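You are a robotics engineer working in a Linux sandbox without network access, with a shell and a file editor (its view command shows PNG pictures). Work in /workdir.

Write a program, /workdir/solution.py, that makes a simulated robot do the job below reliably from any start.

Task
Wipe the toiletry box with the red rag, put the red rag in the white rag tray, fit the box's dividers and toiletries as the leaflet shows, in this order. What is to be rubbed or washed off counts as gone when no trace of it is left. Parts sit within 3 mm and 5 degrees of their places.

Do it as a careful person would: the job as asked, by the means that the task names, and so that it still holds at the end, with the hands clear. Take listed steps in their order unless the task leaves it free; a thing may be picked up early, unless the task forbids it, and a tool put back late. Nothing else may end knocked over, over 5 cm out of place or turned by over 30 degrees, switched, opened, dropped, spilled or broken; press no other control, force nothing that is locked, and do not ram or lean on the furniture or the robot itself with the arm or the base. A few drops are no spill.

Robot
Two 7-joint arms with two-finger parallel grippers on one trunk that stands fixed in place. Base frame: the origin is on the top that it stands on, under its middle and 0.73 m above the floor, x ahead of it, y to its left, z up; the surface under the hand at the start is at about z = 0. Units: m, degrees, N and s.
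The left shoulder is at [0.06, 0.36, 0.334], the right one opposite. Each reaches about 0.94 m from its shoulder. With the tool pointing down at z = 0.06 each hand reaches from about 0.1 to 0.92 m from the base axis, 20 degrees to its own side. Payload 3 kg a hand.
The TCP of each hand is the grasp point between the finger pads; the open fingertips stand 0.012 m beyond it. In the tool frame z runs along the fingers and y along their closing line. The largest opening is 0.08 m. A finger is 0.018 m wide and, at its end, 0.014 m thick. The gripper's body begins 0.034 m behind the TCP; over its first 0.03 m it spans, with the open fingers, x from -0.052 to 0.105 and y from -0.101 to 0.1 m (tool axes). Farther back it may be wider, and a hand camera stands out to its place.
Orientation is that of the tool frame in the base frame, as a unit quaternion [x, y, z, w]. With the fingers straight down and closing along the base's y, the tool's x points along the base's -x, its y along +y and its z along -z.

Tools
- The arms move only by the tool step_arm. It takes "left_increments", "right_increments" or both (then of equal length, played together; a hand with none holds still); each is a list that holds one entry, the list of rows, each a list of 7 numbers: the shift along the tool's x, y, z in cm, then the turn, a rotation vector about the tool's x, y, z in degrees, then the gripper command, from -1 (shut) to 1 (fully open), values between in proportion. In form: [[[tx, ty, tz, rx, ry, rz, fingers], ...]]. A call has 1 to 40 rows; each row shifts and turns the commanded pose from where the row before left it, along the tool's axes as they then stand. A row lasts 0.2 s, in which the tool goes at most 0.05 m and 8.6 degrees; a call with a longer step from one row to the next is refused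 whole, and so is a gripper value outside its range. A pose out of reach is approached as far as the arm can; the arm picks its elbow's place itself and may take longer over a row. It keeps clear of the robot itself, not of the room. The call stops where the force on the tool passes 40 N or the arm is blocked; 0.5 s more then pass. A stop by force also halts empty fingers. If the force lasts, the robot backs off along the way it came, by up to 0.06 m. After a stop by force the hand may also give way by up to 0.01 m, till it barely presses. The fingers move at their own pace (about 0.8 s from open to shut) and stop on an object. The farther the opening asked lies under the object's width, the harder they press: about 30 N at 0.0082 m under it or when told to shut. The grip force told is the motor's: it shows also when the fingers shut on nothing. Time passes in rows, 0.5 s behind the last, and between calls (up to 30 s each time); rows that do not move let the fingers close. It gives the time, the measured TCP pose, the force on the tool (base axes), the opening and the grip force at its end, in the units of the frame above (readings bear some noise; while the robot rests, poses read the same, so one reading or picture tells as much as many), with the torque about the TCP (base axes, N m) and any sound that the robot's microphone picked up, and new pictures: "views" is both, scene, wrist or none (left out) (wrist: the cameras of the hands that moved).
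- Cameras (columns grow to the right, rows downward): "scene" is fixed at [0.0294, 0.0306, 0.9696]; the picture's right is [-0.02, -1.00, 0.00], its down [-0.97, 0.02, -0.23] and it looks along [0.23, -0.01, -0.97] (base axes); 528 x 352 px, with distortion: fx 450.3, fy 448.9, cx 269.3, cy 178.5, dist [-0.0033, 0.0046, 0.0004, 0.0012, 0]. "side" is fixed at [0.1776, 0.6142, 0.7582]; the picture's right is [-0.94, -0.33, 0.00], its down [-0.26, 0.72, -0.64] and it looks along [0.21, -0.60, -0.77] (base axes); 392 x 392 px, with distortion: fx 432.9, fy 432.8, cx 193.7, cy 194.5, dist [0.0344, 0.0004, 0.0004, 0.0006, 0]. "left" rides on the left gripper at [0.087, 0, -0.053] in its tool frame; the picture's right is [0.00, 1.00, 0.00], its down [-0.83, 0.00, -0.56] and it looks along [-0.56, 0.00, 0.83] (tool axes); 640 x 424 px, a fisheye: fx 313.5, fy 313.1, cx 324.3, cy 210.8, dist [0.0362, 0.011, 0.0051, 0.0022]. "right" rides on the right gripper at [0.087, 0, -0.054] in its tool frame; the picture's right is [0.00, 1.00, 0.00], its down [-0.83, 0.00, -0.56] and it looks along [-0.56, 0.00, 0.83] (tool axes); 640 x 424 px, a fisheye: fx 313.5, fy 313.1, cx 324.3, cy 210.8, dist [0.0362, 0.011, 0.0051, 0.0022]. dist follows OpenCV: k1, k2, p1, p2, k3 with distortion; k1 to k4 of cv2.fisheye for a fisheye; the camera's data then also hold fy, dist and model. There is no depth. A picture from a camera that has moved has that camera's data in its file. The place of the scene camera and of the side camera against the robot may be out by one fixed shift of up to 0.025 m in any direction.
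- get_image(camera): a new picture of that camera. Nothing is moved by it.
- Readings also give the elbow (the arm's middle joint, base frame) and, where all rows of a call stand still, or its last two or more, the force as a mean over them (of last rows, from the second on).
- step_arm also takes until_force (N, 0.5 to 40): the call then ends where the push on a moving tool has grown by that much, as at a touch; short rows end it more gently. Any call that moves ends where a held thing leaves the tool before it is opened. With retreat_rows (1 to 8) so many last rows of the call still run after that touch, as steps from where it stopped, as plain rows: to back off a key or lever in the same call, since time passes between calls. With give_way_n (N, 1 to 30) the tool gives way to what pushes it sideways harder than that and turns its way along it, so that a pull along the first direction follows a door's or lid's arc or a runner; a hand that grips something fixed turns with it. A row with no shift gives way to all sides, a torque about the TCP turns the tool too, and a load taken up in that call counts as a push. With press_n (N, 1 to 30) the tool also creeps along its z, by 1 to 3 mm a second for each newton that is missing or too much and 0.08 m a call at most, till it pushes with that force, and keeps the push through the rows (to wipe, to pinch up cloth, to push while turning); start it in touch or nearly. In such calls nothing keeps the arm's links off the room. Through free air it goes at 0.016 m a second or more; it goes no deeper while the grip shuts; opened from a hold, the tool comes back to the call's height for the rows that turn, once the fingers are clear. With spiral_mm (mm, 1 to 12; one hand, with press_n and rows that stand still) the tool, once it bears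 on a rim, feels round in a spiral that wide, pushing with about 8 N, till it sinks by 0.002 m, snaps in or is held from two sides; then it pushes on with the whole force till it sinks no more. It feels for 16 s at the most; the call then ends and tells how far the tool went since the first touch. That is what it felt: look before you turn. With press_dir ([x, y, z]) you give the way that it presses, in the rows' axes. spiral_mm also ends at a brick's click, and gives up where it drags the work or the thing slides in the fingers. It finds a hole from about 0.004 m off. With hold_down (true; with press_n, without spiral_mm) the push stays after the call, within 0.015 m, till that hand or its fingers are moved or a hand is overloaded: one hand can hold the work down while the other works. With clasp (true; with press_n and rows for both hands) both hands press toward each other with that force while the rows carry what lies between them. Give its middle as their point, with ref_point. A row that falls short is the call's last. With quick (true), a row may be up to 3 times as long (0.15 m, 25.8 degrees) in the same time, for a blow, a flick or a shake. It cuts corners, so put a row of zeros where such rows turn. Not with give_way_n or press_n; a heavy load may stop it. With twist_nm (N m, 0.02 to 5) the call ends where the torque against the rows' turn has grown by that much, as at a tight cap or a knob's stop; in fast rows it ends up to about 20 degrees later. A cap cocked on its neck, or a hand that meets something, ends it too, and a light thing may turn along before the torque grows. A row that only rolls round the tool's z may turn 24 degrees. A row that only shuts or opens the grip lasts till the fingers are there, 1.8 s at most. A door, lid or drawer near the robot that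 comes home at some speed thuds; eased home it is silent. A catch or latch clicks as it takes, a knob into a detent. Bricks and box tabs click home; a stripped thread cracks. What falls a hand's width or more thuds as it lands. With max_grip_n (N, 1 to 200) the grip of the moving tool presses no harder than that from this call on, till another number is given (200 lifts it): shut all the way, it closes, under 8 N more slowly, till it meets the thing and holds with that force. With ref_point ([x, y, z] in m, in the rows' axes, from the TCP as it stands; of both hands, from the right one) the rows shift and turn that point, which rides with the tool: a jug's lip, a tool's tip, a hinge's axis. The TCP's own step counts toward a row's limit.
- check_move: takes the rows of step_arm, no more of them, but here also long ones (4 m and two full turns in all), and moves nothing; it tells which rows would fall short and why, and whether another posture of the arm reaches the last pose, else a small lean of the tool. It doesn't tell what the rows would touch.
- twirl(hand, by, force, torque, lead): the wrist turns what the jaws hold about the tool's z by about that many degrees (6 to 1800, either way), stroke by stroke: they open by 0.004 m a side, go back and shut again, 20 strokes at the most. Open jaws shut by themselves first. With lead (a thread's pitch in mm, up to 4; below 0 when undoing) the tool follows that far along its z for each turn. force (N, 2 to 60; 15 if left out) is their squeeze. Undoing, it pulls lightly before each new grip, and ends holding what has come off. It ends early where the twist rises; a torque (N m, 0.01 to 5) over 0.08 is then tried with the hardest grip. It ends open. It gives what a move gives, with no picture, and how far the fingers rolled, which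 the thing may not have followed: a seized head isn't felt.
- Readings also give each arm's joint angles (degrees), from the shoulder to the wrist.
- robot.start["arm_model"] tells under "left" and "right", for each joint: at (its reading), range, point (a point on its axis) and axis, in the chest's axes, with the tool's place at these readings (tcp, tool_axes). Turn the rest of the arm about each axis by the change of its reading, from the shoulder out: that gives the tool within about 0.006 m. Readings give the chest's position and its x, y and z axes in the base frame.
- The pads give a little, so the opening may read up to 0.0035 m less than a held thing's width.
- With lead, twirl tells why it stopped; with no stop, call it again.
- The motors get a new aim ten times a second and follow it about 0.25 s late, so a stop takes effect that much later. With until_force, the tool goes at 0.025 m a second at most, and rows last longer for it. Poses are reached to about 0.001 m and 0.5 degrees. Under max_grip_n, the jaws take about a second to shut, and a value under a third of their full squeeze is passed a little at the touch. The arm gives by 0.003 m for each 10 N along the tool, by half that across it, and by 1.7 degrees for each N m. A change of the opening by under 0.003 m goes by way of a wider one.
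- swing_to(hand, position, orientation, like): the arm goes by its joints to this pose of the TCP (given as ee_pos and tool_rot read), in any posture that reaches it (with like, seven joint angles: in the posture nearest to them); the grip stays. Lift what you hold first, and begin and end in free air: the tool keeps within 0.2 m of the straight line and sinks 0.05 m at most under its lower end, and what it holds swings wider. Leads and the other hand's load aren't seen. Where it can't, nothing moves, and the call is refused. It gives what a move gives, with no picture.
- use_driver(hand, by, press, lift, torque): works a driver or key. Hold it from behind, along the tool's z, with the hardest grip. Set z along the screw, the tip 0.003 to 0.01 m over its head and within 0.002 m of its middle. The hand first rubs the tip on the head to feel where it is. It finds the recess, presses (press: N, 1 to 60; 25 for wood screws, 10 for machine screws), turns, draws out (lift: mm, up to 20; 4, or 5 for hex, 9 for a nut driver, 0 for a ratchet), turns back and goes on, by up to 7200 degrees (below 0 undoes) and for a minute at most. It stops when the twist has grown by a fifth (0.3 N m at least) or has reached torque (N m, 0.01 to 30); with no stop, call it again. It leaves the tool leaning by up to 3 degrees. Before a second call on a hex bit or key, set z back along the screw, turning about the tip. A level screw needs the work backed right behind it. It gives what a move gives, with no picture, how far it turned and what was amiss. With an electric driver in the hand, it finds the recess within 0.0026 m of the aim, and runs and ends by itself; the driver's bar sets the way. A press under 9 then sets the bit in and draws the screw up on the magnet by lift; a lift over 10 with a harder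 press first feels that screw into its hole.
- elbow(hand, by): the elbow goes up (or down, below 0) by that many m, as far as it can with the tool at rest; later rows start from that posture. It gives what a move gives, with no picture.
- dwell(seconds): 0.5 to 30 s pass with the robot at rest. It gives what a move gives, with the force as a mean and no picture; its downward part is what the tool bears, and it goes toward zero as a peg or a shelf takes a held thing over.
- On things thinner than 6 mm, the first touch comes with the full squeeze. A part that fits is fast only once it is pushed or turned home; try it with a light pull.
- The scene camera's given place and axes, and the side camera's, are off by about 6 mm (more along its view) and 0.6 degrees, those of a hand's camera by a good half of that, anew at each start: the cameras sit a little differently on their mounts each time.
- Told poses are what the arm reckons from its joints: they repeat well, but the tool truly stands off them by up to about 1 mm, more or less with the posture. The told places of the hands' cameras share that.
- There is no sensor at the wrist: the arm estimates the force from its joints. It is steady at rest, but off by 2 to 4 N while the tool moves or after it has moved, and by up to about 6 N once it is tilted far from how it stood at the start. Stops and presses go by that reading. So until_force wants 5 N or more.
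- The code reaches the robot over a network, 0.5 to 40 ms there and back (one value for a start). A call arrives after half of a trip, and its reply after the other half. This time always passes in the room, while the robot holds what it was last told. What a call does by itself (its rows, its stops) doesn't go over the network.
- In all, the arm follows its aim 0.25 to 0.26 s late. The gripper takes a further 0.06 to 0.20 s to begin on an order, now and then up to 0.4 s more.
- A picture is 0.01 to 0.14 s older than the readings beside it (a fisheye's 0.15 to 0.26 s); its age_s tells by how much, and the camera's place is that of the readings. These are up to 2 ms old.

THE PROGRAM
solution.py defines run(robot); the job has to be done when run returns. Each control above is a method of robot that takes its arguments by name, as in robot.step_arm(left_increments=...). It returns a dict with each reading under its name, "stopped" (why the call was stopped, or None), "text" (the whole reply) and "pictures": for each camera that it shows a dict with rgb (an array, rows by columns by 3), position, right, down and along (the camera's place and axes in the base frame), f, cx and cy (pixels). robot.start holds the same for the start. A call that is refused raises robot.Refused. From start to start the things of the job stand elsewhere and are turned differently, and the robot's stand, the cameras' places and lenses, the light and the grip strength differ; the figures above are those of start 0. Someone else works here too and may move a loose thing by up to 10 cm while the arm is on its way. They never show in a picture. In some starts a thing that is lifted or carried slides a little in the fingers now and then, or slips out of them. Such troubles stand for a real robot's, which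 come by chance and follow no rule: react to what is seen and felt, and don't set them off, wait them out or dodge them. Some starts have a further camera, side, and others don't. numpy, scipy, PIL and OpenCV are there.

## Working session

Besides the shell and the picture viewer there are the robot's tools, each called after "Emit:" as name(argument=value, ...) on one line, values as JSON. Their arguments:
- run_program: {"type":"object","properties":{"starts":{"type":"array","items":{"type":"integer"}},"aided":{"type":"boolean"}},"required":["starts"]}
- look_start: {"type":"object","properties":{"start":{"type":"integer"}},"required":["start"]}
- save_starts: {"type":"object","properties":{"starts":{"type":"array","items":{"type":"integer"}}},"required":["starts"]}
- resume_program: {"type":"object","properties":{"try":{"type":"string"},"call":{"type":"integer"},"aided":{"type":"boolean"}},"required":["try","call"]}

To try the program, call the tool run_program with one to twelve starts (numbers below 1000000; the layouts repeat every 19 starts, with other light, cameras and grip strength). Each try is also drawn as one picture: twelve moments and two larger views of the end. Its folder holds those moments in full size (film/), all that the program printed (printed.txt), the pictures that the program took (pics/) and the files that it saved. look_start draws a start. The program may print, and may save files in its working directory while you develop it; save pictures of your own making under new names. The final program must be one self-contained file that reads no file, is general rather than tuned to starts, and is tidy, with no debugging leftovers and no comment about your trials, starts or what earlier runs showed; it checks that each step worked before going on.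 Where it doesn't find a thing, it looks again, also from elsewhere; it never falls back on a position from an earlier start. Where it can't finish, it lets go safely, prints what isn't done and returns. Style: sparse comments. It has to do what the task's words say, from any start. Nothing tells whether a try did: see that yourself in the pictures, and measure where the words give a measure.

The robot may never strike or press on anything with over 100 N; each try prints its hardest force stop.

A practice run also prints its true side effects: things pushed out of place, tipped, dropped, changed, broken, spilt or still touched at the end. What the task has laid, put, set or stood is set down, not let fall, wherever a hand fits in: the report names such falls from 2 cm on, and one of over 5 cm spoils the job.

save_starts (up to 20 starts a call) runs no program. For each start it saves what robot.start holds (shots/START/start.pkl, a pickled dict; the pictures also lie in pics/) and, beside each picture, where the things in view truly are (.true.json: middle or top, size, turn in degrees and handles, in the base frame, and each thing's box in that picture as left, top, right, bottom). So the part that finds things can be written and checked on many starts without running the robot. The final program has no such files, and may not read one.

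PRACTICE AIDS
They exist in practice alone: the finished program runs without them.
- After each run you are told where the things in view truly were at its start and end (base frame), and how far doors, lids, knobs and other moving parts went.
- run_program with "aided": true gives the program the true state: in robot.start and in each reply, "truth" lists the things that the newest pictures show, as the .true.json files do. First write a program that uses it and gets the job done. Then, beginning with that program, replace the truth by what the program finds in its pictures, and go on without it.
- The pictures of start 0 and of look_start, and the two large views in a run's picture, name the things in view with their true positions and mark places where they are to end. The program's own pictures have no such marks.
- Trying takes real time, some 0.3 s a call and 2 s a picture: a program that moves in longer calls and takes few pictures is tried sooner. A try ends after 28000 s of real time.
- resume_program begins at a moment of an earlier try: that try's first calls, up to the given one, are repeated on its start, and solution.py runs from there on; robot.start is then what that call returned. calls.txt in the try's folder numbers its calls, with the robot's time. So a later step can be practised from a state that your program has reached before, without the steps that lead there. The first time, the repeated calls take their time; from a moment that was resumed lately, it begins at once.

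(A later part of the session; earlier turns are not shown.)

```bash
cd /workdir; cat src/d_shot.py src/e_things.py src/f_find.py
```

```text
def ramp(value, low, high):
    return np.clip((value - low) / (high - low), 0, 1)


# Mixes of red, green and blue in which a thing stands out bright.
CHANNELS = {'grey': [0.45, 0.4, 0.15], 'white': [0.2, 0, 0.8], 'orange': [1, 0, -1],
            'green': [-1, 2, -1], 'pink': [0.8, -2, 1.2]}

# From 0 to 1, given log(red / green), log(blue / green) and the brightness against the table's.
LIKENESS = {
    'table': lambda r, b, v: (abs(r + b + 0.19) < 0.09) & (abs(r - b + 0.02) < 0.13) & (v > 0.25),
    'plywood': lambda r, b, v: ramp(v, 0.75, 1.4) * ramp(r - b, 0.12, 0.22) * ramp(r - b, 0.6, 0.45),
    'white': lambda r, b, v: ramp(v, 0.7, 1.2) * ramp(np.hypot(r, b), 0.12, 0.07),
    'orange': lambda r, b, v: ramp(r - b, 0.38, 0.6) * ramp(b, -0.1, -0.2) * ramp(v, 0.3, 0.5),
    'green': lambda r, b, v: ramp(r + b, -0.3, -0.5) * ramp(r, -0.1, -0.2),
    'pink': lambda r, b, v: ramp(b, 0.03, 0.08) * ramp(r, 0.03, 0.08) * ramp(r - b, 0.3, 0.2),
    'red': lambda r, b, v: ramp(r, 0.3, 0.45) * ramp(b, -0.25, -0.15),
}


class Shot:
    """A hand camera's picture, white-balanced on the table."""

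    def __init__(self, picture, arm):
        self.arm, self.pose, self.channels = arm, arm.pose, {}
        self.lens = picture['dist']
        self.focal = np.array([picture['f'], picture['fy']])
        self.centre = np.array([picture['cx'], picture['cy']])
        self.told_origin = np.array(picture['position'], float)
        frame = np.array([picture['right'], picture['down'], picture['along']]).T
        self.told_frame = Rotation.from_matrix(frame).as_matrix()
        self.place()
        self.tcp, self.tool = arm.position, arm.rotation
        self.size = np.array(picture['rgb'].shape[1::-1])
        self.open = self.unblocked(arm.width)
        self.balance(picture['rgb'].astype(np.float32))

    def place(self, nudge=np.zeros(6)):
        mount = self.arm.mount
        self.origin = self.told_origin + self.told_frame @ mount[:3] + nudge[:3]
        self.frame = (Rotation.from_rotvec(nudge[3:]).as_matrix() @ self.told_frame
                      @ Rotation.from_rotvec(mount[3:]).as_matrix())

    def bend(self, angle):
        k, a2 = self.lens, angle * angle
        return 1 + a2 * (k[0] + a2 * (k[1] + a2 * (k[2] + a2 * k[3])))

    def project(self, points):
        local = (points - self.origin) @ self.frame
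        radius = np.hypot(local[..., 0], local[..., 1]) + 1e-12
        angle = np.arctan2(radius, local[..., 2])
        return local[..., :2] * (angle * self.bend(angle) / radius)[..., None] * self.focal + self.centre

    def rays(self, pixels):
        flat = (pixels - self.centre) / self.focal
        angle = radius = np.linalg.norm(flat, axis=-1, keepdims=True) + 1e-12
        for _ in range(8):
            angle = radius / self.bend(angle)
        return np.concatenate([flat / radius * np.sin(angle), np.cos(angle)], -1) @ self.frame.T

    def on_level(self, pixels, height):
        rays = self.rays(pixels)
        return self.origin + rays * ((height - self.origin[2]) / np.minimum(rays[..., 2], -1e-3))[..., None]

    def pick(self, image, pixels, mode=cv2.INTER_LINEAR):
        flat = np.clip(pixels.reshape(-1, 2), -99, 2000).astype(np.float32)
        padded = np.vstack([flat, np.zeros((-len(flat) % 1024, 2), np.float32)]).reshape(-1, 1024, 2)
        values = cv2.remap(np.asarray(image, np.float32), padded, None, mode)
        return values.reshape(-1, *image.shape[2:])[:len(flat)].reshape(*pixels.shape[:-1], *image.shape[2:])

    def sample(self, image, points):
        return self.pick(image, self.project(points))

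    def sees(self, points):
        return self.sample(self.open, points) > 0.99

    def outline(self, points, grow=0):
        mask = np.zeros(self.size[::-1], np.uint8)
        hull = cv2.convexHull(np.int32(np.clip(self.project(points), -3000, 3000)))
        cv2.fillConvexPoly(mask, hull, 1)
        if grow:
            cv2.polylines(mask, [hull], True, 1, 2 * grow)
        return mask > 0

    def unblocked(self, width):
        free = np.zeros(self.size[::-1], bool)
        free[3:-3, 3:-3] = True
        fingers = finger_points(width)
        for side in (fingers[fingers[:, 1] > 0], fingers[fingers[:, 1] < 0]):
            for part in (side[side[:, 2] > -0.015], side[side[:, 2] < -0.007]):
                free &= ~self.outline(self.tcp + part @ self.tool.T, 7)
        columns, rows = np.meshgrid(np.arange(self.size[0]), np.arange(self.size[1]))
        u, v = (columns - self.centre[0]) / self.focal[0], (rows - self.centre[1]) / self.focal[1]
        return free & (v < 0.6 - 0.17 * u * u) & (np.hypot(u, v) < 1.14)

    def balance(self, rgb):
        smooth = cv2.GaussianBlur(rgb, (0, 0), 1.2) + 4
        pixels = np.stack(np.meshgrid(np.arange(0, self.size[0], 4), np.arange(0, self.size[1], 4)), -1).reshape(-1, 2)
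        ground = self.on_level(pixels, 0)
        colours = smooth[pixels[:, 1], pixels[:, 0]]
        tint = np.log(colours[:, ::2] / colours[:, 1:2])
        table = (self.open[pixels[:, 1], pixels[:, 0]] & (abs(ground[:, 0] - 0.25) < 0.3) & (abs(ground[:, 1]) < 0.6)
                 & (tint.sum(1) < -0.11) & (tint.min(1) > -0.3) & (tint.max(1) < 0.05) & (colours[:, 1] > 35))
        if table.sum() > 200:
            self.arm.table_colour = np.median(colours[table], 0)
        gain = np.float32([90, 100, 92] / self.arm.table_colour)
        self.rgb, smooth = rgb * gain, smooth * gain
        self.light = smooth[..., 1] / 100
        self.red, self.blue = np.log(smooth[..., 0] / smooth[..., 1]), np.log(smooth[..., 2] / smooth[..., 1])

    def channel(self, name):
        if name not in self.channels:
            self.channels[name] = cv2.GaussianBlur(self.rgb @ np.float32(CHANNELS[name]), (0, 0), 0.6)
        return self.channels[name]

    def likeness(self, name):
        return np.float32(LIKENESS[name](self.red, self.blue, self.light))


def line(a, b, count):
    return np.array(a, float) + np.outer((np.arange(count) + 0.5) / count, np.subtract(b, a))


def ring(radius, count=24):
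    a = np.linspace(0, 2 * np.pi, count, endpoint=False)
    return radius * np.stack([np.cos(a), np.sin(a), 0 * a], -1)


def frame_of(half_x, half_y, pitch=0.003):
    return shell([-half_x, -half_y], [half_x, half_y], pitch)


def edge(a, b, inward, count, channel='grey'):
    """Samples of a straight edge: points, tangents, ways to the bright side, channel."""
    return line(a, b, count), np.tile(unit(np.subtract(b, a)), (count, 1)), np.tile(inward, (count, 1)), channel


def cylinder_outline(eye, radius, low, high, channel, ends=(True, True)):
    out = ring(1, 36)
    facing = out @ eye > radius
    edges = []
    for wanted, height, arc in zip(ends, (low, high), (facing == (eye[2] > low), facing != (eye[2] > high))):
        if wanted:
            edges.append((out[arc] * radius + Z * height, np.cross(Z, out[arc]), -out[arc], channel))
    away = np.hypot(*eye[:2])
    if away > 2 * radius:
        for side in (-1, 1):
            n = turn(side * np.degrees(np.arccos(radius / away))) @ [*eye[:2] / away, 0]
            edges.append(edge(n * radius + Z * low, n * radius + Z * high, -n, int((high - low) / 0.0025), channel))
    return edges


class Thing:
    """A rigid thing with its origin under its middle. Blocks are (low corner, high corner)."""
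    is_round = False
    foot = 0.0
    yaws = [0]
    least_score = 0.5
    symmetry = 15
    grip_offsets = [0.0]

    def __init__(self, name):
        self.name, self.position, self.rotation = name, None, np.eye(3)

    def put(self, position, yaw=0.0):
        self.position, self.rotation = np.array(position, float), turn(yaw)

    @property
    def yaw(self):
        return np.degrees(np.arctan2(self.rotation[1, 0], self.rotation[0, 0]))

    def world(self, points):
        return self.position + np.asarray(points) @ self.rotation.T

    def local(self, points):
        return (points - self.position) @ self.rotation

    def surface(self):
        if self.is_round:
            return np.vstack([tube(high[0], low[2], high[2], 0.01) for low, high in self.blocks])
        return np.vstack([shell(low, high, 0.01) for low, high in self.blocks])

    def prisms(self):
        if self.rotation[2, 2] < 0.98:
            points = self.world(self.surface())
            centre, (a, b), yaw = cv2.minAreaRect(np.float32(points[:, :2]))
            return [prism(centre, yaw, a / 2, b / 2, points[:, 2].max())]
        parts = []
        for low, high in np.array(self.blocks):
            half, top = (high - low) / 2, self.position[2] + high[2]
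            size = (0, 0, top, half[0]) if self.is_round else (half[0], half[1], top)
            parts.append(prism(self.world((low + high) / 2), self.yaw, *size))
        return parts

    def grips(self):
        """Ways to hold it, as (pitch, height, offset toward the camera, merit)."""
        own, found = [], []
        for low, high in self.blocks:
            own.append(prism([0, 0], 0, *((0, 0, high[2], high[0]) if self.is_round else high)))
        for pitch in (0, 10, -10, 20, 32, 44):
            for height in self.grip_heights:
                for offset in self.grip_offsets:
                    pose = pose_at([-offset, 0, height], 0, pitch)
                    if distance(carried(pose, HAND_BODY), own).min() > 0.0015:
                        found.append((pitch, height, offset, self.merit(pitch, height, offset)))
        return np.array(found)

    def merit(self, pitch, height, offset):
        return -0.08 * abs(pitch - 8) - 400 * (height - min(self.grip_heights)) - 400 * abs(offset)

    def hides(self, points, eye):
        blocks, start = np.array(self.blocks), self.local(points)[:, None]
        ray = self.local(eye) - start
        ray = np.where(abs(ray) < 1e-9, 1e-9, ray)
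        a, b = (blocks[:, 0] + 2e-4 - start) / ray, (blocks[:, 1] - 2e-4 - start) / ray
        enter, leave = np.minimum(a, b).max(-1), np.maximum(a, b).min(-1)
        return ((enter < leave) & (leave > 0) & (enter < 1)).any(1)


def column(half, low, high):
    return [-half, -half, low], [half, half, high]


class Box(Thing):
    """x runs along the box and +y points at its tall wall."""
    L, W, INNER_L, INNER_W, SLOT_END = 0.115, 0.075, 0.103, 0.063, 0.066
    FLOOR, RIM, TALL, SLOT_X, SLOT_HALF = 0.006, 0.05, 0.08, 0.03435, 0.0036
    blocks = [([-L, -W, 0], [L, -INNER_W, RIM]), ([-L, INNER_W, 0], [L, W, RIM]), ([-L, SLOT_END, 0], [L, W, TALL]),
              ([-L, -W, 0], [-INNER_L, W, RIM]), ([INNER_L, -W, 0], [L, W, RIM])]
    yaws = range(0, 360, 3)
    symmetry = 360
    least_score = 0.35

    def pattern(self):
        low_rim = frame_of(0.109, 0.069)
        beside = np.vstack([frame_of(0.123, 0.083), frame_of(0.095, 0.055)])
        return [('plywood', self.RIM, low_rim[low_rim[:, 1] < 0.055], 0.7),
                ('plywood', self.RIM, beside[beside[:, 1] < 0.04], -0.6),
                ('plywood', self.TALL, line([-0.113, 0.0705], [0.113, 0.0705], 70), 0.3),
                ('plywood', self.TALL, line([-0.113, 0.083], [0.113, 0.083], 70), -0.2)]

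    def edges(self, eye, fine):
        L, W, l, w, wall, rim, tall = self.L, self.W, self.INNER_L, self.INNER_W, self.SLOT_END, self.RIM, self.TALL
        floor, slot, half = self.FLOOR, self.SLOT_X, self.SLOT_HALF
        edges = [edge([-L, -W, rim], [L, -W, rim], Y, 36), edge([-L, W, tall], [L, W, tall], -Y, 30),
                 edge([-L, wall, tall], [L, wall, tall], Y, 30)]
        edges += [edge([s * L, -W, rim], [s * L, w, rim], -s * X, 24) for s in (-1, 1)]
        for a, b in ((0.003 - l, -slot - 0.006), (0.006 - slot, slot - 0.006), (slot + 0.006, l - 0.003)):
            edges.append(edge([a, -w, rim], [b, -w, rim], -Y, 8))
            if fine:
                edges.append(edge([a, wall, rim], [b, wall, rim], -Y, 6))
                edges += [edge([a, s * w, floor], [b, s * w, floor], -s * Y, 4) for s in (-1, 1)]
        for s, t in ((-1, -1), (-1, 1), (1, -1), (1, 1)):
            edges.append(edge([s * l, t * 0.006, rim], [s * l, t * 0.06, rim], s * X, 8))
            if fine:
                edges.append(edge([s * l, t * 0.007, floor], [s * l, t * 0.06, floor], -s * X, 4))
                if t * (eye[1] - t * half) > -0.004:
                    edges.append(edge([s * l, t * half, floor + 0.004], [s * l, t * half, rim - 0.003], t * Y, 5))
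                for u in (-1, 1):
                    x = t * slot + u * half
                    if u * (eye[0] - x) > -0.004:
                        edges.append(edge([x, s * w, floor + 0.004], [x, s * w, rim - 0.003], u * X, 5))
        return edges


class Divider(Thing):
    HEIGHT, HALF = 0.044, 0.003
    foot = 0.008
    yaws = range(0, 180, 3)
    least_score = 0.3
    symmetry = 180
    width, height = 2 * HALF, HEIGHT
    grip_heights = [0.032, 0.038]
    grip_offsets = [0.0, 0.015, -0.015, 0.03, -0.03]

    def __init__(self, name, length):
        super().__init__(name)
        self.reach, self.is_short = length / 2, length < 0.17
        self.blocks = [([-self.reach, -self.HALF, 0], [self.reach, self.HALF, self.HEIGHT])]

    def merit(self, pitch, height, offset):
        return -0.15 * abs(pitch - 12) - 300 * (height - 0.032) - 200 * abs(offset - 0.012)

    def pattern(self):
        def strip(a, b, y=0.0):
            return line([a, y], [b, y], int((b - a) / 0.002))

        top, r = self.foot + self.HEIGHT, self.reach
        return [('plywood', top, strip(-r, r), 0.6),
                ('plywood', top, np.vstack([strip(-r, 0.02 - r), strip(r - 0.02, r)]), 0.4),
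                ('plywood', top, np.vstack([strip(-r, r, 0.01), strip(-r, r, -0.01)]), -0.7),
                ('plywood', top, np.vstack([strip(-r - 0.025, -r - 0.004), strip(r + 0.004, r + 0.025)]), -0.8)]

    def edges(self, eye, fine):
        r, h, top = self.reach, self.HALF, self.HEIGHT
        edges = []
        for s in (-1, 1):
            edges += [edge([s * 0.006, t * h, top], [s * (r - 0.002), t * h, top], -t * Y, 16) for t in (-1, 1)]
            edges.append(edge([s * r, -h / 2, top], [s * r, h / 2, top], -s * X, 4))
            if self.is_short and fine and s * eye[0] > -0.02:
                edges.append(edge([s * 0.0036, -h / 2, top], [s * 0.0036, h / 2, top], s * X, 3))
        return edges


class Balm(Thing):
    is_round, width, height = True, 0.046, 0.068
    blocks = [column(0.023, 0, 0.068)]
    grip_heights = [0.0605, 0.064]

    def pattern(self):
        disc = np.vstack([ring(0.018), ring(0.01, 12)])
        return [('orange', 0.068, disc, 0.6), ('orange', 0.048, disc, 0.4), ('orange', 0.068, ring(0.031), -0.5)]

    def edges(self, eye, fine):
        return (cylinder_outline(eye, 0.0227, 0.054, 0.0665, 'orange', (False, True))
                + cylinder_outline(eye, 0.0221, 0.0438, 0.047, 'orange', (True, False)))


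class Lotion(Thing):
    is_round, width, height = True, 0.038, 0.11
    blocks = [column(0.019, 0, 0.086), column(0.011, 0.086, 0.11)]
    grip_heights = [0.078, 0.081]

    def pattern(self):
        return [('green', 0.074, ring(0.0155), 0.65), ('white', 0.11, ring(0.006, 12), 0.35),
                ('green', 0.074, ring(0.03), -0.3)]

    def edges(self, eye, fine):
        return (cylinder_outline(eye, 0.0107, 0.0915, 0.109, 'white')
                + cylinder_outline(eye, 0.0185, 0.059, 0.08, 'green'))


class Toner(Thing):
    width, height = 0.035, 0.138
    blocks = [column(0.0175, 0, 0.1045), column(0.0105, 0.1045, 0.118), column(0.0077, 0.118, 0.138)]
    grip_heights = [0.088, 0.1055, 0.108]
    grip_offsets = [0.0, -0.003]
    yaws = range(0, 90, 15)
    symmetry = 90

    def pattern(self):
        return [('pink', 0.1, frame_of(0.014, 0.014), 0.45), ('pink', 0.06, frame_of(0.015, 0.015), 0.3),
                ('white', 0.136, ring(0.004, 8), 0.25), ('pink', 0.1, frame_of(0.023, 0.023), -0.3)]

    def edges(self, eye, fine):
        half, top = 0.0171, 0.102
        edges = cylinder_outline(eye, 0.0072, 0.125, 0.1375, 'white', (False, True))
        for n in ring(1, 4):
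            t = np.cross(Z, n)
            if (n @ eye > half) != (eye[2] > top):
                edges.append(edge(n * half - t * 0.013 + Z * top, n * half + t * 0.013 + Z * top, -n, 10, 'pink'))
            if (n @ eye > half) != (t @ eye > half):
                corner = (n + t) * 0.01635
                edges.append(edge(corner + Z * 0.045, corner + Z * 0.098, -unit(n + t), 10, 'pink'))
        return edges


class Tray(Thing):
    blocks = [([-0.09, -0.07, 0], [0.09, 0.07, 0.025])]
    yaws = range(0, 180, 3)
    symmetry = 180
    least_score = 0.6

    def pattern(self):
        return [('white', 0.022, frame_of(0.083, 0.063), 0.4), ('white', 0.01, frame_of(0.05, 0.035), 0.3),
                ('white', 0.022, frame_of(0.098, 0.078), -0.3), ('table', 0.022, frame_of(0.098, 0.078), 0.3)]


class Grid:
    def __init__(self, low, high, pitch):
        self.pitch = pitch
        lines = [np.arange(a, b, pitch) for a, b in zip(low, high)]
        self.points = np.stack([*np.meshgrid(*lines, indexing='ij'), np.zeros([len(v) for v in lines])], -1)

    def view(self, shots, likeness, height):
        """The mean likeness of a level plane, over the pictures that show each spot."""
        total, count = 0, 0.05
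        for shot in shots:
            pixels = shot.project(self.points + Z * height)
            seen = shot.pick(shot.open, pixels)
            total, count = total + seen * shot.pick(shot.likeness(likeness), pixels), count + seen
        return np.float32(total / count)

    def kernel(self, points, yaw):
        cells = points[:, :2] @ turn(yaw)[:2, :2].T / self.pitch
        half = int(abs(cells).max()) + 2
        kernel = np.zeros((2 * half + 1, 2 * half + 1), np.float32)
        base = np.floor(cells).astype(int)
        for corner in ((0, 0), (0, 1), (1, 0), (1, 1)):
            np.add.at(kernel, tuple((base + corner + half).T), (1 - abs(cells - base - corner)).prod(1))
        return kernel / len(points)


TABLE = Grid([-0.04, -0.5], [0.66, 0.6], 0.003)


def candidates(thing, shots, allowed, lift=0.0, count=4):
    """The best places for the thing's pattern, as (score, position, yaw)."""
    pattern = thing.pattern()
    views = {key: TABLE.view(shots, key[0], key[1] + lift) for key in {layer[:2] for layer in pattern}}
    scores = np.array([sum(weight * cv2.filter2D(views[likeness, height], -1, TABLE.kernel(points, yaw))
                           for likeness, height, points, weight in pattern) for yaw in thing.yaws])
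    best, found = np.where(allowed, scores.max(0), -1), []
    while len(found) < count and best.max() > thing.least_score:
        cell = np.unravel_index(best.argmax(), best.shape)
        point = TABLE.points[cell]
        found.append((best[cell], point + Z * (thing.foot + lift), thing.yaws[scores[:, cell[0], cell[1]].argmax()]))
        best[np.linalg.norm(TABLE.points - point, axis=-1) < 0.025] = -1
    return found


def observe(thing, shot, reach, others):
    """Finds the thing's edges within so many pixels of where they should be.

    Gives the model points, the pixels, the edge normals and the number of points that should show.
    """
    parts = [e for e in thing.edges(thing.local(shot.origin), reach < 3.5) if len(e[0])]
    model, tangent, inward = (np.vstack([e[i] for e in parts]) for i in range(3))
    channels = np.concatenate([[e[3]] * len(e[0]) for e in parts])
    points = thing.world(model)
    pixels = shot.project(points)
    along = unit(shot.project(thing.world(model + 1e-4 * tangent)) - pixels)
    normal = along[:, ::-1] * [1, -1]
    normal *= np.sign(((shot.project(thing.world(model + 1e-4 * inward)) - pixels) * normal).sum(1))[:, None]
    shown = shot.sees(points)
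    for other in [*others, *([thing] if isinstance(thing, Box) else [])]:
        shown &= ~other.hides(points, shot.origin)

    steps = np.arange(-reach - 1, reach + 1.01, 0.25)
    patch = (pixels[:, None, None] + normal[:, None, None] * steps[:, None, None]
             + along[:, None, None] * np.array([[-1.5], [0], [1.5]]))
    profile = np.zeros(patch.shape[:2])
    for name in set(channels):
        profile[channels == name] = shot.pick(shot.channel(name), patch[channels == name], cv2.INTER_CUBIC).mean(-1)
    slope, steps, rows = profile[:, 4:] - profile[:, :-4], steps[2:-2], np.arange(len(model))
    k = (slope * np.exp(-0.5 * (steps / reach) ** 2))[:, 1:-1].argmax(1) + 1
    for _ in range(3):
        here = slope[rows, k]
        k = np.clip(k + (slope[rows, k + 1] > here) - (slope[rows, k - 1] > here), 1, len(steps) - 2)
    before, peak, after = slope[rows, k - 1], slope[rows, k], slope[rows, k + 1]
    offset = steps[k] + 0.25 * np.clip(0.5 * (before - after) / np.minimum(before - 2 * peak + after, -1e-6), -1, 1)
    good = shown & (peak > np.maximum(2.5, 0.05 * profile[rows, k + 2])) & (abs(offset) < reach)
    # Bright things look a little larger than they are.
    return model[good], (pixels + normal * (offset[:, None] + 0.2))[good], normal[good], shown.sum()


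def misfit(thing, shot, seen):
    model, pixels, normal, _ = seen
    return ((shot.project(thing.world(model)) - pixels) * normal).sum(1)


def descend(residuals, x, scale):
    """Robust Gauss-Newton steps; x has a prior of zero mean and unit spread."""
    base = residuals(x)
    jac = np.stack([(residuals(x + 1e-3 * e) - base) / 1e-3 for e in np.eye(len(x))], -1)
    step = np.zeros(len(x))
    for _ in range(6):
        weight = 1 / (1 + ((base + jac @ step) / scale) ** 2) / 0.6 ** 2
        step = -np.linalg.solve(jac.T * weight @ jac + np.eye(len(x)), jac.T * weight @ base + x)
    return x + step


def spread(x=0.0, y=0.0, z=0.0, roll=0.0, pitch=0.0, yaw=0.0):
    return np.array([x, y, z, *np.radians([roll, pitch, yaw])])


def fit(thing, shots, freedom, reaches=(6, 4, 2.5, 1.5, 1.5), others=(), pivot=np.zeros(3)):
    """Moves the thing onto its edges. Gives the share of them that agree, and their number."""
    centre, rotation, free = thing.world(pivot), thing.rotation, np.flatnonzero(freedom)

    def residuals(x):
        change = np.zeros(6)
        change[free] = x * freedom[free]
        thing.rotation = rotation @ Rotation.from_rotvec(change[3:]).as_matrix()
        thing.position = centre + rotation @ change[:3] - thing.rotation @ pivot
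        return np.concatenate([misfit(thing, shot, s) for shot, s in zip(shots, seen)])

    x = np.zeros(len(free))
    for reach in reaches:
        seen = [observe(thing, shot, reach, others) for shot in shots]
        x = descend(residuals, x, reach / 4)
        errors = residuals(x)
    agree = int((abs(errors) < 0.8).sum())
    return agree / max(1, sum(s[3] for s in seen)), agree


def calibrate(box, shots, others=()):
    """Finds how the hand cameras sit on their mounts from several views of the box."""
    arms = list({shot.arm.side: shot.arm for shot in shots}.values())
    position, yaw = box.position.copy(), box.yaw
    mount, play = spread(0.003, 0.003, 0.004, 0.4, 0.4, 0.4), spread(0.0005, 0.0005, 0.0005, 0.08, 0.08, 0.08)

    def residuals(x):
        box.put(position + x[:3] * [0.02, 0.02, 0.0006], yaw + 5 * x[3])
        values = x[4:].reshape(-1, 6)
        for arm, value in zip(arms, values):
            arm.mount = value * mount
        for shot, value in zip(shots, values[len(arms):]):
            shot.place(value * play)
        return np.concatenate([misfit(box, shot, s) for shot, s in zip(shots, seen)])

    x = np.zeros(4 + 6 * (len(arms) + len(shots)))
    for shot in shots:
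        shot.arm.mount = np.zeros(6)
        shot.place()
    for reach in (10, 7, 5, 4, 2.5, 1.5, 1.5):
        seen = [observe(box, shot, reach, others) for shot in shots]
        x = descend(residuals, x, reach / 4)
        residuals(x)
    return [(abs(misfit(box, shot, s)) < 0.8).sum() / max(s[3], 1) for shot, s in zip(shots, seen)]
```

```bash
cd /workdir; cat src/g_scene.py src/h_hands.py; cat exp_div.py
```

```text
class Clutter:
    """How high unknown things can be, given where the bare table has been seen."""
    PITCH, LEVELS = 0.01, 29

    def __init__(self):
        self.grid = Grid([-0.1, -0.75], [0.72, 0.7], self.PITCH).points
        self.heights = (np.arange(self.LEVELS) + 0.3) * self.PITCH
        self.voxels = self.grid[:, :, None] + self.heights[:, None] * Z
        self.solid = np.ones(self.voxels.shape[:3], bool)
        self.solid[self.grid[:, 0, 0] < 0.45, :, 17:] = False
        self.field = None

    def carve(self, shot):
        bare = cv2.erode(np.uint8(shot.likeness('table') * shot.open), np.ones((4, 4), np.uint8))
        self.solid[self.solid] = shot.sample(bare, self.voxels[self.solid]) < 0.5
        self.field = None

    def vacate(self, prisms):
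        self.solid[distance(self.grid, prisms) < 0.013] = False
        self.field = None

    def shape(self):
        x = self.grid[:, :, 0]
        ground = ndimage.binary_opening(self.solid[:, :, 0], np.ones((2, 2)))
        standing = np.cumprod(self.solid, 2).astype(bool) & ground[:, :, None]
        # Toward the wall stand leaflets, which are hollow and lean back.
        front = np.where(ground & (x > 0.45), x, 9).min(0)
        leaning = self.solid & (self.heights < (1.8 * (x - front) + 0.035)[:, :, None])
        return np.where((x > 0.45)[:, :, None], leaning, standing)

    def distance(self, points):
        if self.field is None:
            solid = np.pad(self.shape(), ((0, 0), (0, 0), (0, 6)))
            self.field = (ndimage.distance_transform_edt(~solid) - 1) * self.PITCH
        cells = (points - self.voxels[0, 0, 0]) / self.PITCH
        return ndimage.map_coordinates(self.field, np.moveaxis(cells, -1, 0), order=1, mode='nearest')


class Rag:
    name = 'rag'
    HANGING = tube(0.07, -0.1, -0.04, 0.03)

    def __init__(self):
        self.position = self.cells = None

    def find(self, shots):
        red = TABLE.view(shots, 'red', 0.015) > 0.35
        red = ndimage.binary_opening(ndimage.binary_fill_holes(ndimage.binary_closing(red, np.ones((6, 6)))),
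                                     np.ones((4, 4)))
        labels, count = ndimage.label(red)
        areas = ndimage.sum(red, labels, range(1, count + 1)) * TABLE.pitch ** 2
        if count == 0 or areas.max() < 0.003:
            return False
        mask = labels == areas.argmax() + 1
        self.cells, self.depth = TABLE.points[mask], ndimage.distance_transform_edt(mask)[mask] * TABLE.pitch
        self.position = self.cells.mean(0)
        long_way = np.linalg.eigh(np.cov(self.cells[:, :2].T))[1][:, 1]
        self.yaw = np.degrees(np.arctan2(long_way[1], long_way[0]))
        return True

    def prisms(self):
        return [prism(cell, 0, 0, 0, 0.03, 0.012) for cell in self.cells[::23]]


class Scene:
    def __init__(self):
        self.box, self.tray, self.rag = Box('toiletry box'), Tray('rag tray'), Rag()
        self.long = Divider('long divider', 0.211)
        self.shorts = [Divider('first short divider', 0.131), Divider('second short divider', 0.131)]
        self.toiletries = [Balm('balm pot'), Lotion('lotion bottle'), Toner('toner bottle')]
        self.parts = [*self.shorts, self.long, *self.toiletries]
        self.clutter = Clutter()
        # Where the fitted parts sit, in the box's frame.
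        self.fitted = {}

    def solids(self, *skip):
        return [t for t in (self.box, self.tray, *self.parts) if t.position is not None and t not in skip]

    def gap(self, points, skip=()):
        prisms = [p for thing in self.solids(*skip) for p in thing.prisms()]
        return np.minimum.reduce([distance(points, prisms), distance(points, FIXTURES) + 0.004,
                                  self.clutter.distance(points), points[..., 2] + 0.012])

    def clearance(self, poses, opening, skip=()):
        return self.gap(carried(poses, np.vstack([HAND_BODY, finger_points(opening)])), skip).min(1)

    def follow_box(self):
        for part, (position, rotation) in self.fitted.items():
            part.position, part.rotation = self.box.world(position), self.box.rotation @ rotation

    def refine(self, thing, shots, error=0.006):
        """Fits the thing from where it is believed to be, and tells how well it fits."""
        nearest = min(np.linalg.norm(shot.origin - thing.position - Z * thing.blocks[-1][1][2]) for shot in shots)
        reaches = np.maximum(np.array([1, 0.6, 0.35, 0, 0]) * min(error * 315 / nearest, 16), [4, 4, 2.5, 1.5, 1.5])
        freedom = spread(0.01, 0.01, 0.0008, yaw=0 if thing.is_round else 10)
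        if thing is self.box:
            freedom = spread(0.01, 0.01, 0.0012, 0.15, 0.15, 10)
        others = [t for t in self.solids(thing, self.tray) if not (thing in self.fitted and isinstance(t, Divider)
                                                                   and isinstance(thing, Divider))]
        share, count = fit(thing, shots, freedom, reaches, others)
        return share * min(1, count / (90 if thing is self.box else 22))

    def locate(self, thing, shots, within=np.inf):
        """Finds a thing that stands on the table, first where it was and then all around."""
        before = thing.position, thing.rotation
        good = 0.55 if isinstance(thing, (Box, Divider)) else 0.5
        if thing.position is not None and thing is not self.tray:
            thing.put([*thing.position[:2], thing.foot], thing.yaw)
            if self.refine(thing, shots) > good + 0.1 and np.linalg.norm(thing.position - before[0]) < 0.008:
                return self.found(thing)
        taken = [prism(t.position, t.yaw, t.L, t.W, 1) if t is self.box else p
                 for t in self.solids(thing, self.tray) for p in t.prisms()[:1]
                 if t is self.box or type(t) is type(thing)]
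        allowed = distance(TABLE.points, taken) > 0.012
        if before[0] is not None:
            allowed &= np.linalg.norm(TABLE.points - before[0], axis=-1) < within
        ranked = []
        for score, position, yaw in candidates(thing, shots, allowed):
            if thing is self.tray:
                thing.put(position, yaw)
                return self.found(thing)
            for start in thing.yaws if isinstance(thing, Toner) else [yaw]:
                thing.put(position, start)
                quality = self.refine(thing, shots)
                if quality > good:
                    ranked.append((score + quality, thing.position, thing.rotation))
        thing.position, thing.rotation = max(ranked, key=lambda r: r[0])[1:] if ranked else before
        return bool(ranked) and self.found(thing)

    def found(self, thing):
        footprint = [prism(thing.position, thing.yaw, Box.L, Box.W, 1)] if thing is self.box else thing.prisms()
        if isinstance(thing, Divider):
            footprint.append(prism(thing.position, thing.yaw, 0.05, 0.02, 1))
        self.clutter.vacate(footprint)
        self.follow_box()
        return True


class Trouble(Exception):
    """A step went wrong in a way that another try may mend."""


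def camera_at(point, yaw, pitch):
    pose = pose_at(point, yaw, pitch)
    return shifted(pose, -axes(pose) @ CAMERA)


def at_height(pose, z):
    return shifted(pose, Z * (z - pose[..., 2:3]))


class Hands:
    """Moves the arms clear of the scene, and looks at it."""
    PARK = {'left': pose_at([0.38, 0.5, 0.36], 10, 15), 'right': pose_at([0.34, -0.58, 0.36], -25, 15)}

    def __init__(self, robot):
        self.robot, self.scene = robot, Scene()
        self.left, self.right = self.arms = Arm(robot, 'left'), Arm(robot, 'right')
        self.active = None

    def snap(self, arm):
        shot = Shot(self.robot.get_image(camera=arm.side)['pictures'][arm.side], arm)
        self.scene.clutter.carve(shot)
        return shot

    def rating(self, arm, poses, opening, skip=(), rise=0.09, least=0.003):
        """Above zero for poses that the arm can take and leave upward; more is better."""
        margin = np.minimum(arm.joints(poses)[1], arm.joints(shifted(poses, Z * rise))[1])
        gap = np.full(len(poses), -1.0)
        if (margin > 0).any():
            gap[margin > 0] = self.scene.clearance(poses[margin > 0], opening, skip)
        return np.where(gap > least, 4 * np.sqrt(1000 * gap.clip(0, 0.02)) + 2 * np.sqrt(margin.clip(0, 16)), -1000)

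    def room(self, arm, poses):
        gap = self.scene.clearance(poses, max(arm.opening, arm.width), [arm.load])
        if arm.load is self.scene.rag:
            gap = np.minimum(gap, self.scene.gap(poses[:, None, :3] + Rag.HANGING).min(1))
        elif arm.load:
            points = (arm.load.world(arm.load.surface()) - arm.position) @ arm.rotation
            gap = np.minimum(gap, self.scene.gap(carried(poses, points), [arm.load]).min(1))
        return gap

    def route(self, arm, goal):
        start = arm.pose
        need = min(0.016, *self.room(arm, shifted(np.array([start, goal]), Z * 0.4)) - 0.001)
        slack = min(0, *arm.joints([start, goal])[1]) - 1
        hub = np.array([0.36, 0.02 * arm.sign])
        for detour in (False, True):
            for height in np.arange(max(start[2], goal[2]), 0.44, 0.02):
                a, b = at_height(start, height), at_height(goal, height)
                across = [a, np.r_[hub, a[2:]], np.r_[hub, b[2:]], b] if detour else [a, b]
                if self.room(arm, np.vstack([a, between(across, 0.02, 10)])).min() < need:
                    continue
                if arm.joints(between([start, *across, goal], 0.03, 15))[1].min() < slack:
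                    continue
                if arm.can_follow([*across, goal]):
                    return [*across, goal]
                break

    def go(self, arm, goal):
        """Up, across and down again, as low as is safe."""
        if self.active not in (arm, None):
            self.park(self.active)
        self.active = arm
        goal = arm.unwound(goal)
        way = self.route(arm, goal)
        if way is None:
            raise Trouble('no clear way for the arm')
        self.run(arm, *way, step=0.025 if arm.load else 0.04, rest=1)
        if np.linalg.norm(arm.position - goal[:3]) > 0.01:
            raise Trouble('the arm fell short')

    def run(self, arm, *way, **options):
        """Moves with the load in mind, and tells whether a touch ended the move."""
        load = arm.load if isinstance(arm.load, Thing) else None
        if load:
            position, rotation = (load.position - arm.position) @ arm.rotation, arm.rotation.T @ load.rotation
        stopped = arm.move(*way, **options)
        if load:
            load.position, load.rotation = arm.position + arm.rotation @ position, arm.rotation @ rotation
        self.check_load(arm)
        if stopped and 'until_force' not in options and 'press_n' not in options:
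            raise Trouble(stopped)
        return bool(stopped)

    def check_load(self, arm):
        if arm.load and arm.width < arm.held_width - max(0.0015, 0.15 * arm.held_width):
            load, arm.load = arm.load, None
            raise Trouble(f'the {load.name} slipped out')

    def park(self, arm):
        self.go(arm, self.PARK[arm.side])
        if abs(arm.read('joint angles')[2]) > 25 and not arm.load:
            arm.lift_elbow()
        self.active = None

    def look_at(self, arm, point, height, yaw=None):
        """Takes a picture from above the point, with the hand turned to about that yaw."""
        yaw = arm.angles[0] if yaw is None else yaw
        poses, costs = [], []
        for pitch in (34, 22, 10):
            for turned in range(-180, 180, 15):
                for rise in (0, 0.05):
                    back = turn(yaw + turned) @ X * (height - point[2]) * np.tan(np.radians(34 - pitch)) * 0.6
                    poses.append(camera_at([*(point - back)[:2], height + rise], yaw + turned, pitch))
                    costs.append(0.12 * abs(turned) + 0.3 * (34 - pitch) + 60 * rise)
        poses = arm.unwound(poses)
        ratings = self.rating(arm, poses, 0.08, [arm.load], rise=0)
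        ratings[self.room(arm, poses) < 0.02] = -1000
        for k in np.argsort(costs - ratings)[:5]:
            if ratings[k] > 0:
                try:
                    self.go(arm, poses[k])
                    return self.snap(arm)
                except Trouble:
                    continue
        raise Trouble('no place to look from')

import pickle
LOG=[]
_snap=Hands.snap
def snap(self,arm,name=None):
    r=self.robot.get_image(camera=arm.side); pic=r['pictures'][arm.side]
    LOG.append(dict(name=len(LOG),side=arm.side,pic=pic,truth=r.get('truth'),pose=arm.pose,pos=arm.position,rot=arm.rotation,width=arm.width,mount=arm.mount.copy()))
    shot=Shot(pic,arm); self.scene.clutter.carve(shot); return shot
Hands.snap=snap
```

```bash
cd /workdir; cat exp_collect.py; cat data.py prep.py dbg.py showlog.py; cat v/layouts.txt | head -80; ls runs
```

```text
import pickle
def look(arm, name, log):
    r=arm.robot.get_image(camera=arm.side)
    log.append(dict(name=name,side=arm.side,pic=r['pictures'][arm.side],truth=r.get('truth'),pose=arm.pose,pos=arm.position,rot=arm.rotation,width=arm.width,joints=arm.read('joint angles')))
    return r
def campose(c,yaw,pitch=34):
    p=pose_at([0,0,0],yaw,pitch); p[:3]=np.array(c)-axes(p)@CAMERA; return p
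def aim(arm,target,dist,yaws,pitches):
    c=[]
    for y in yaws:
        for t in pitches:
            a=axes(pose_at([0,0,0],y,t))@[-0.56,0,0.83]
            c.append(arm.unwound(campose(np.array(target)-a*dist,y,t)))
    c=np.array(c); q,m=arm.joints(c)
    d=distance(carried(c,HAND_BODY),FIXTURES+[prism([0.68,0],0,0.12,2,.27)]).min(1)
    k=np.argmax(np.minimum(m,10)-np.arange(len(c))*.01+np.minimum(d,.07)*1000)
    return c[k],q[k],m[k]
def go(arm,p,tag=''):
    h=max(arm.position[2],p[2],0.2)
    a=arm.pose;a[2]=h;b=p.copy();b[2]=h
    s=arm.move(a,b,p,rest=1)
    q,m=arm.joints(p)
    if s or np.linalg.norm(arm.position-p[:3])>.005: print(tag,arm.side,'t',arm.state['clock'],np.round(p,3),'err',np.round((arm.position-p[:3])*1e3,1),'J',arm.read('joint angles'),'nom',np.round(q[0]),np.round(m),s or '')
def reset(arm):
    q,m=arm.joints(arm.pose); t=arm.state['clock']
    try: arm.state=arm.robot.swing_to(hand=arm.side,position=list(arm.position),orientation=list(arm.read('tool_rot')),like=[float(x) for x in q[0]])
    except arm.robot.Refused as e: print('refused',e)
    0 and print('reset',arm.state['clock']-t,arm.read('joint angles'))
def run(robot):
    np.set_printoptions(suppress=True,linewidth=200)
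    L,R=Arm(robot,'left'),Arm(robot,'right'); log=[]; T={}
    def upd(r):
        for t in r['truth']:
            T.setdefault(t['name'],t)
    upd(robot.start)
    for a in (L,R): a.move(shifted(a.pose,Z*(0.38-a.position[2])))
    go(L,campose([0.36,0.36,0.45],0)); go(R,campose([0.36,-0.22,0.45],0))
    upd(look(L,'s0',log)); upd(look(R,'s1',log))
    park={'left':pose_at([0.40,0.50,0.36],0,20),'right':pose_at([0.40,-0.50,0.36],0,20)}
    go(L,park['left'])
    go(R,campose([0.30,0.02,0.42],0)); upd(look(R,'s2',log))
    pos=lambda n:np.array(T[n].get('centre',T[n].get('top')))
    B=pos('toiletry box'); psi=T['toiletry box']['yaw']
    for k,y in enumerate((90,-90)):
        az=R.azimuth(B); p,q,m=aim(R,[B[0],B[1],0.05],0.22,[az+y*.8,az+y*.6,az+y*.4],[34,24,14]); go(R,p,'box'); upd(look(R,'box%d'%k,log))
    D=pos('long divider'); p,q,m=aim(R,[D[0],D[1]+.04,0.05],0.22,[0,30,-30],[30]); go(R,p,'div'); look(R,'div',log)
    for n in('balm pot','lotion bottle','toner bottle'):
        c=pos(n); az=R.azimuth(c); p,q,m=aim(R,[c[0],c[1],0.1],0.2,[az,az+30,az-30,az+70],[34,45,20,0]); go(R,p,n); look(R,n,log)
    go(R,park['right']); reset(R)
    for k,y in enumerate((90,-90)):
        az=L.azimuth(B); p,q,m=aim(L,[B[0],B[1],0.05],0.22,[az+y*.8,az+y*.6,az+y*.4],[34,24,14]); go(L,p,'box'); look(L,'lbox%d'%k,log)
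    c=pos('red rag'); go(L,campose([c[0]+.04,c[1],0.3],0)); look(L,'rag',log)
    pickle.dump(log,open('log.pkl','wb'))
import pickle,glob,json,numpy as np,re
def truth(start):
    T={}
    for f in sorted(glob.glob(f'/workdir/shots/{start%19}/pics/*.true.json')):
        for t in json.load(open(f))['things']:
            if 'centre' not in t: continue
            L=T.setdefault(t['name'],[])
            if not any(np.allclose(t['centre'],u['centre'],atol=.003) for u in L): L.append(t)
    return T
def logs(pat='runs/01[01]_start*'):
    out=[]
    for d in glob.glob('/workdir/'+pat):
        out.append((int(re.search(r'start(\d+)',d).group(1)),d))
    for s,d in sorted(out): yield s,pickle.load(open(d+'/log.pkl','rb'))
class FakeArm:
    def __init__(s,side): s.side=side; s.mount=np.zeros(6); s.table_colour=np.array([90.,100,92])
def shots(log,S):
    arms={k:FakeArm(k) for k in('left','right')}; out={}
    for e in log:
        a=arms[e['side']]; a.pose=e['pose']; a.position=e['pos']; a.rotation=e['rot']; a.width=e['width']
        out[e['name']]=S.Shot(e['pic'],a)
    return out,arms
import os; os.system('cat src/[a-f]_*.py > t_sol.py')
from data import *
import t_sol as S, time
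from t_sol import *
from dbg import *
np.set_printoptions(suppress=True,linewidth=220,precision=1)
ALL=np.ones(TABLE.points.shape[:2],bool)
def prepared(only=None):
    for s,log in logs():
        if only and s not in only: continue
        T=truth(s); sh,arms=shots(log,S); box=Box('b'); o=T['toiletry box'][0]; box.put([*o['centre'][:2],0],o['yaw'])
        cal=[sh[k] for k in 's0 s1 s2 box0 box1 lbox0 lbox1'.split()]; calibrate(box,cal)
        for k in sh:
            if sh[k] not in cal: sh[k].place()
        yield s,T,sh,box
import cv2,numpy as np
def draw(S,thing,shot,reach=2.5,others=(),size=250,half=None):
    seen=S.observe(thing,shot,reach,others); e=S.misfit(thing,shot,seen)
    parts=[p for p in thing.edges(thing.local(shot.origin),True) if len(p[0])]; allp=shot.project(thing.world(np.vstack([p[0] for p in parts])))
    k=(allp>0).all(1)&(allp<shot.size).all(1); v=allp[k] if k.any() else allp
    c=(v.min(0)+v.max(0))/2; half=half or max((v.max(0)-v.min(0)).max()/2+8,20); f=size/2/half
    M=np.array([[f,0,size/2-f*c[0]],[0,f,size/2-f*c[1]]]); im=cv2.warpAffine(np.clip(shot.rgb[:,:,::-1],0,255).astype(np.uint8),M,(size,size),flags=cv2.INTER_CUBIC)
    for p in allp: cv2.circle(im,tuple(np.int32((p-c)*f+size/2+.5)),1,(255,0,0),-1)
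    for p,r in zip(seen[1],e): cv2.circle(im,tuple(np.int32((p-c)*f+size/2+.5)),1,(0,255,0) if abs(r)<.8 else (0,0,255),-1)
    return im
def sheet(ims,cols,f='/workdir/v/m.png'):
    ims=list(ims)
    while len(ims)%cols: ims.append(ims[0]*0)
    cv2.imwrite(f,np.vstack([np.hstack(ims[i:i+cols]) for i in range(0,len(ims),cols)]))
import sys,pickle,cv2,numpy as np
log=pickle.load(open(sys.argv[1]+'/log.pkl','rb')); sc=float(sys.argv[2]) if len(sys.argv)>2 else .66
if len(sys.argv)>3: log=[log[int(i)] for i in sys.argv[3:]]
cols=max(1,int(1.99/sc+.01)); ims=[]
for e in log:
    im=cv2.resize(e['pic']['rgb'][:,:,::-1],None,fx=sc,fy=sc,interpolation=cv2.INTER_AREA if sc<1 else cv2.INTER_CUBIC); cv2.putText(im,str(e['name']),(4,14),0,.5,(0,255,255),1); ims.append(im)
while len(ims)%cols: ims.append(ims[0]*0)
cv2.imwrite('v/m.png',np.vstack([np.hstack(ims[i:i+cols]) for i in range(0,len(ims),cols)]))
== 0 [0.5395, 0.1952, 0.3303] [0.4618, -0.2586, 0.3082] [-0.0002, 0.0001, 0.3338] [0.0294 0.0306 0.9696]
   red rag (0.255, 0.262, 0.016) None None 0.033 0.42
   toiletry box (0.232, 0.005, 0.04) [0.23, 0.15, 0.08] 8.0  
   white rag tray (0.39, 0.295, 0.004) [0.168, 0.128] -91.0  
   short divider (0.285, -0.129, 0.03) [0.131, 0.006, 0.044] -7.0  
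   short divider (0.281, -0.169, 0.03) [0.131, 0.006, 0.044] -7.0  
   long divider (0.276, -0.209, 0.03) [0.211, 0.006, 0.044] -7.0  
   toner bottle (0.319, -0.285, 0.069) [0.035, 0.035, 0.138] 85.0  
   lotion bottle (0.407, -0.053, 0.055) [0.038, 0.038, 0.11] 87.0  
   balm pot (0.184, -0.281, 0.034) [0.046, 0.046, 0.068] -88.0  
   toiletry leaflet (0.577, 0.017, 0.133) [0.42, 0.193, 0.265] -90.0  
   divider holder (0.281, -0.169, 0.01) [0.1, 0.124, 0.02] -7.0  
   others {'tall side', 'ring peg'}
== 1 [0.4688, 0.4241, 0.3052] [0.5904, -0.1286, 0.3015] [-0.0002, -0.0002, 0.3338] [0.067  0.1752 0.9957]
   red rag (0.255, 0.312, 0.017) None None 0.033 0.43
   toiletry box (0.203, 0.1, 0.04) [0.23, 0.15, 0.08] 11.0  
   white rag tray (0.385, 0.315, 0.004) [0.168, 0.128] -90.0  
   short divider (0.197, -0.045, 0.03) [0.131, 0.006, 0.044] -9.0  
   short divider (0.191, -0.084, 0.03) [0.131, 0.006, 0.044] -9.0  
   long divider (0.185, -0.124, 0.03) [0.211, 0.006, 0.044] -9.0  
   toner bottle (0.357, -0.242, 0.069) [0.035, 0.035, 0.138] -148.0  
   lotion bottle (0.43, -0.174, 0.055) [0.038, 0.038, 0.11] -163.0  
   balm pot (0.061, -0.218, 0.034) [0.046, 0.046, 0.068] 136.0  
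   white rag tray (0.385, 0.315, 0.013) [0.18, 0.14, 0.025] -90.0  
   toiletry leaflet (0.571, 0.152, 0.133) [0.42, 0.193, 0.265] -90.0  
   others {'light switch rocker', 'ring peg'}
== 2 [0.541, 0.2011, 0.347] [0.4703, -0.2198, 0.3268] [0.0, -0.0001, 0.3339] [-0.0987  0.1535  0.9981]
   red rag (0.306, 0.261, 0.017) None None 0.033 0.42
   toiletry box (0.248, 0.027, 0.04) [0.23, 0.15, 0.08] -167.0  
   white rag tray (0.438, 0.26, 0.004) [0.168, 0.128] -90.0  
   short divider (0.329, -0.151, 0.03) [0.131, 0.006, 0.044] -10.0  
   short divider (0.322, -0.19, 0.03) [0.131, 0.006, 0.044] -10.0  
   long divider (0.315, -0.23, 0.03) [0.211, 0.006, 0.044] -10.0  
   toner bottle (0.471, -0.172, 0.069) [0.035, 0.035, 0.138] 147.0  
   lotion bottle (0.539, -0.286, 0.055) [0.038, 0.038, 0.11] -116.0  
   balm pot (0.33, -0.317, 0.034) [0.046, 0.046, 0.068] -3.0  
   toiletry leaflet (0.629, 0.03, 0.133) [0.42, 0.193, 0.265] -90.0  
   divider holder (0.322, -0.19, 0.01) [0.1, 0.124, 0.02] -10.0  
   white rag tray (0.438, 0.26, 0.013) [0.18, 0.14, 0.025] -90.0  
   others {'tall side', 'ring peg'}
== 3 [0.4897, 0.2644, 0.2876] [0.5321, -0.1129, 0.317] [-0.0001, -0.0001, 0.334] [ 0.1251 -0.0214  1.0315]
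   red rag (0.305, 0.262, 0.016) None None 0.033 0.42
   toiletry box (0.268, 0.056, 0.04) [0.23, 0.15, 0.08] -92.0  
   white rag tray (0.441, 0.318, 0.004) [0.168, 0.128] -87.0  
   short divider (0.356, -0.178, 0.03) [0.131, 0.006, 0.044] 1.0  
   short divider (0.356, -0.218, 0.03) [0.131, 0.006, 0.044] 1.0  
   long divider (0.357, -0.258, 0.03) [0.211, 0.006, 0.044] 1.0  
   toner bottle (0.374, -0.097, 0.069) [0.035, 0.035, 0.138] 11.0  
   lotion bottle (0.214, -0.315, 0.055) [0.038, 0.038, 0.11] -128.0  
   balm pot (0.251, -0.111, 0.034) [0.046, 0.046, 0.068] 14.0  
   toiletry leaflet (0.629, 0.03, 0.133) [0.42, 0.193, 0.265] -90.0  
   white rag tray (0.441, 0.318, 0.013) [0.18, 0.14, 0.025] -87.0  
   divider holder (0.356, -0.218, 0.01) [0.1, 0.124, 0.02] 1.0  
   others {'tall side', 'ring peg'}
== 4 [0.4906, 0.4595, 0.2921] [0.5547, 0.0733, 0.3636] [-0.0001, -0.0, 0.334] [-0.0088  0.1119  1.005 ]
   red rag (0.306, 0.362, 0.016) None None 0.033 0.42
   toiletry box (0.205, 0.142, 0.04) [0.23, 0.15, 0.08] -21.0  
   white rag tray (0.44, 0.357, 0.004) [0.168, 0.128] -92.0  
   short divider (0.234, -0.012, 0.03) [0.131, 0.006, 0.044] 4.0  
   short divider (0.237, -0.052, 0.03) [0.131, 0.006, 0.044] 4.0  
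   long divider (0.24, -0.092, 0.03) [0.211, 0.006, 0.044] 4.0  
   toner bottle (0.187, -0.229, 0.069) [0.035, 0.035, 0.138] 48.0  
   lotion bottle (0.396, -0.194, 0.055) [0.038, 0.038, 0.11] 121.0  
   balm pot (0.419, 0.057, 0.034) [0.046, 0.046, 0.068] -70.0  
   toiletry leaflet (0.629, 0.131, 0.133) [0.42, 0.193, 0.265] -90.0  
   white rag tray (0.44, 0.357, 0.013) [0.18, 0.14, 0.025] -92.0  
   others set()
== 5 [0.5182, 0.4273, 0.2709] [0.5744, -0.0058, 0.2584] [0.0001, -0.0, 0.3341] [0.1678 0.1593 0.9842]
   red rag (0.305, 0.362, 0.017) None None 0.033 0.43
   toiletry box (0.366, 0.135, 0.04) [0.23, 0.15, 0.08] 21.0  
   white rag tray (0.435, 0.365, 0.004) [0.168, 0.128] -90.0  
   short divider (0.358, -0.051, 0.03) [0.131, 0.006, 0.044] -1.0  
   short divider (0.357, -0.091, 0.03) [0.131, 0.006, 0.044] -1.0  
   long divider (0.356, -0.131, 0.03) [0.211, 0.006, 0.044] -1.0  
   toner bottle (0.48, -0.026, 0.069) [0.035, 0.035, 0.138] -172.0  
   lotion bottle (0.474, -0.203, 0.055) [0.038, 0.038, 0.11] 100.0  
   balm pot (0.263, -0.19, 0.034) [0.046, 0.046, 0.068] -92.0  
   toiletry leaflet (0.629, 0.13, 0.133) [0.42, 0.193, 0.265] -90.0  
   white rag tray (0.435, 0.365, 0.013) [0.18, 0.14, 0.025] -90.0  
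   divider holder (0.357, -0.091, 0.01) [0.1, 0.124, 0.02] -1.0  
002_start0
003_start0
004_start0
005_start0
006_start0
007_start0
008_start0
009_start0
010_start1
010_start2
010_start3
011_start10
011_start11
011_start13
011_start14
011_start16
011_start17
011_start18
011_start4
011_start5
011_start6
011_start8
011_start9
```

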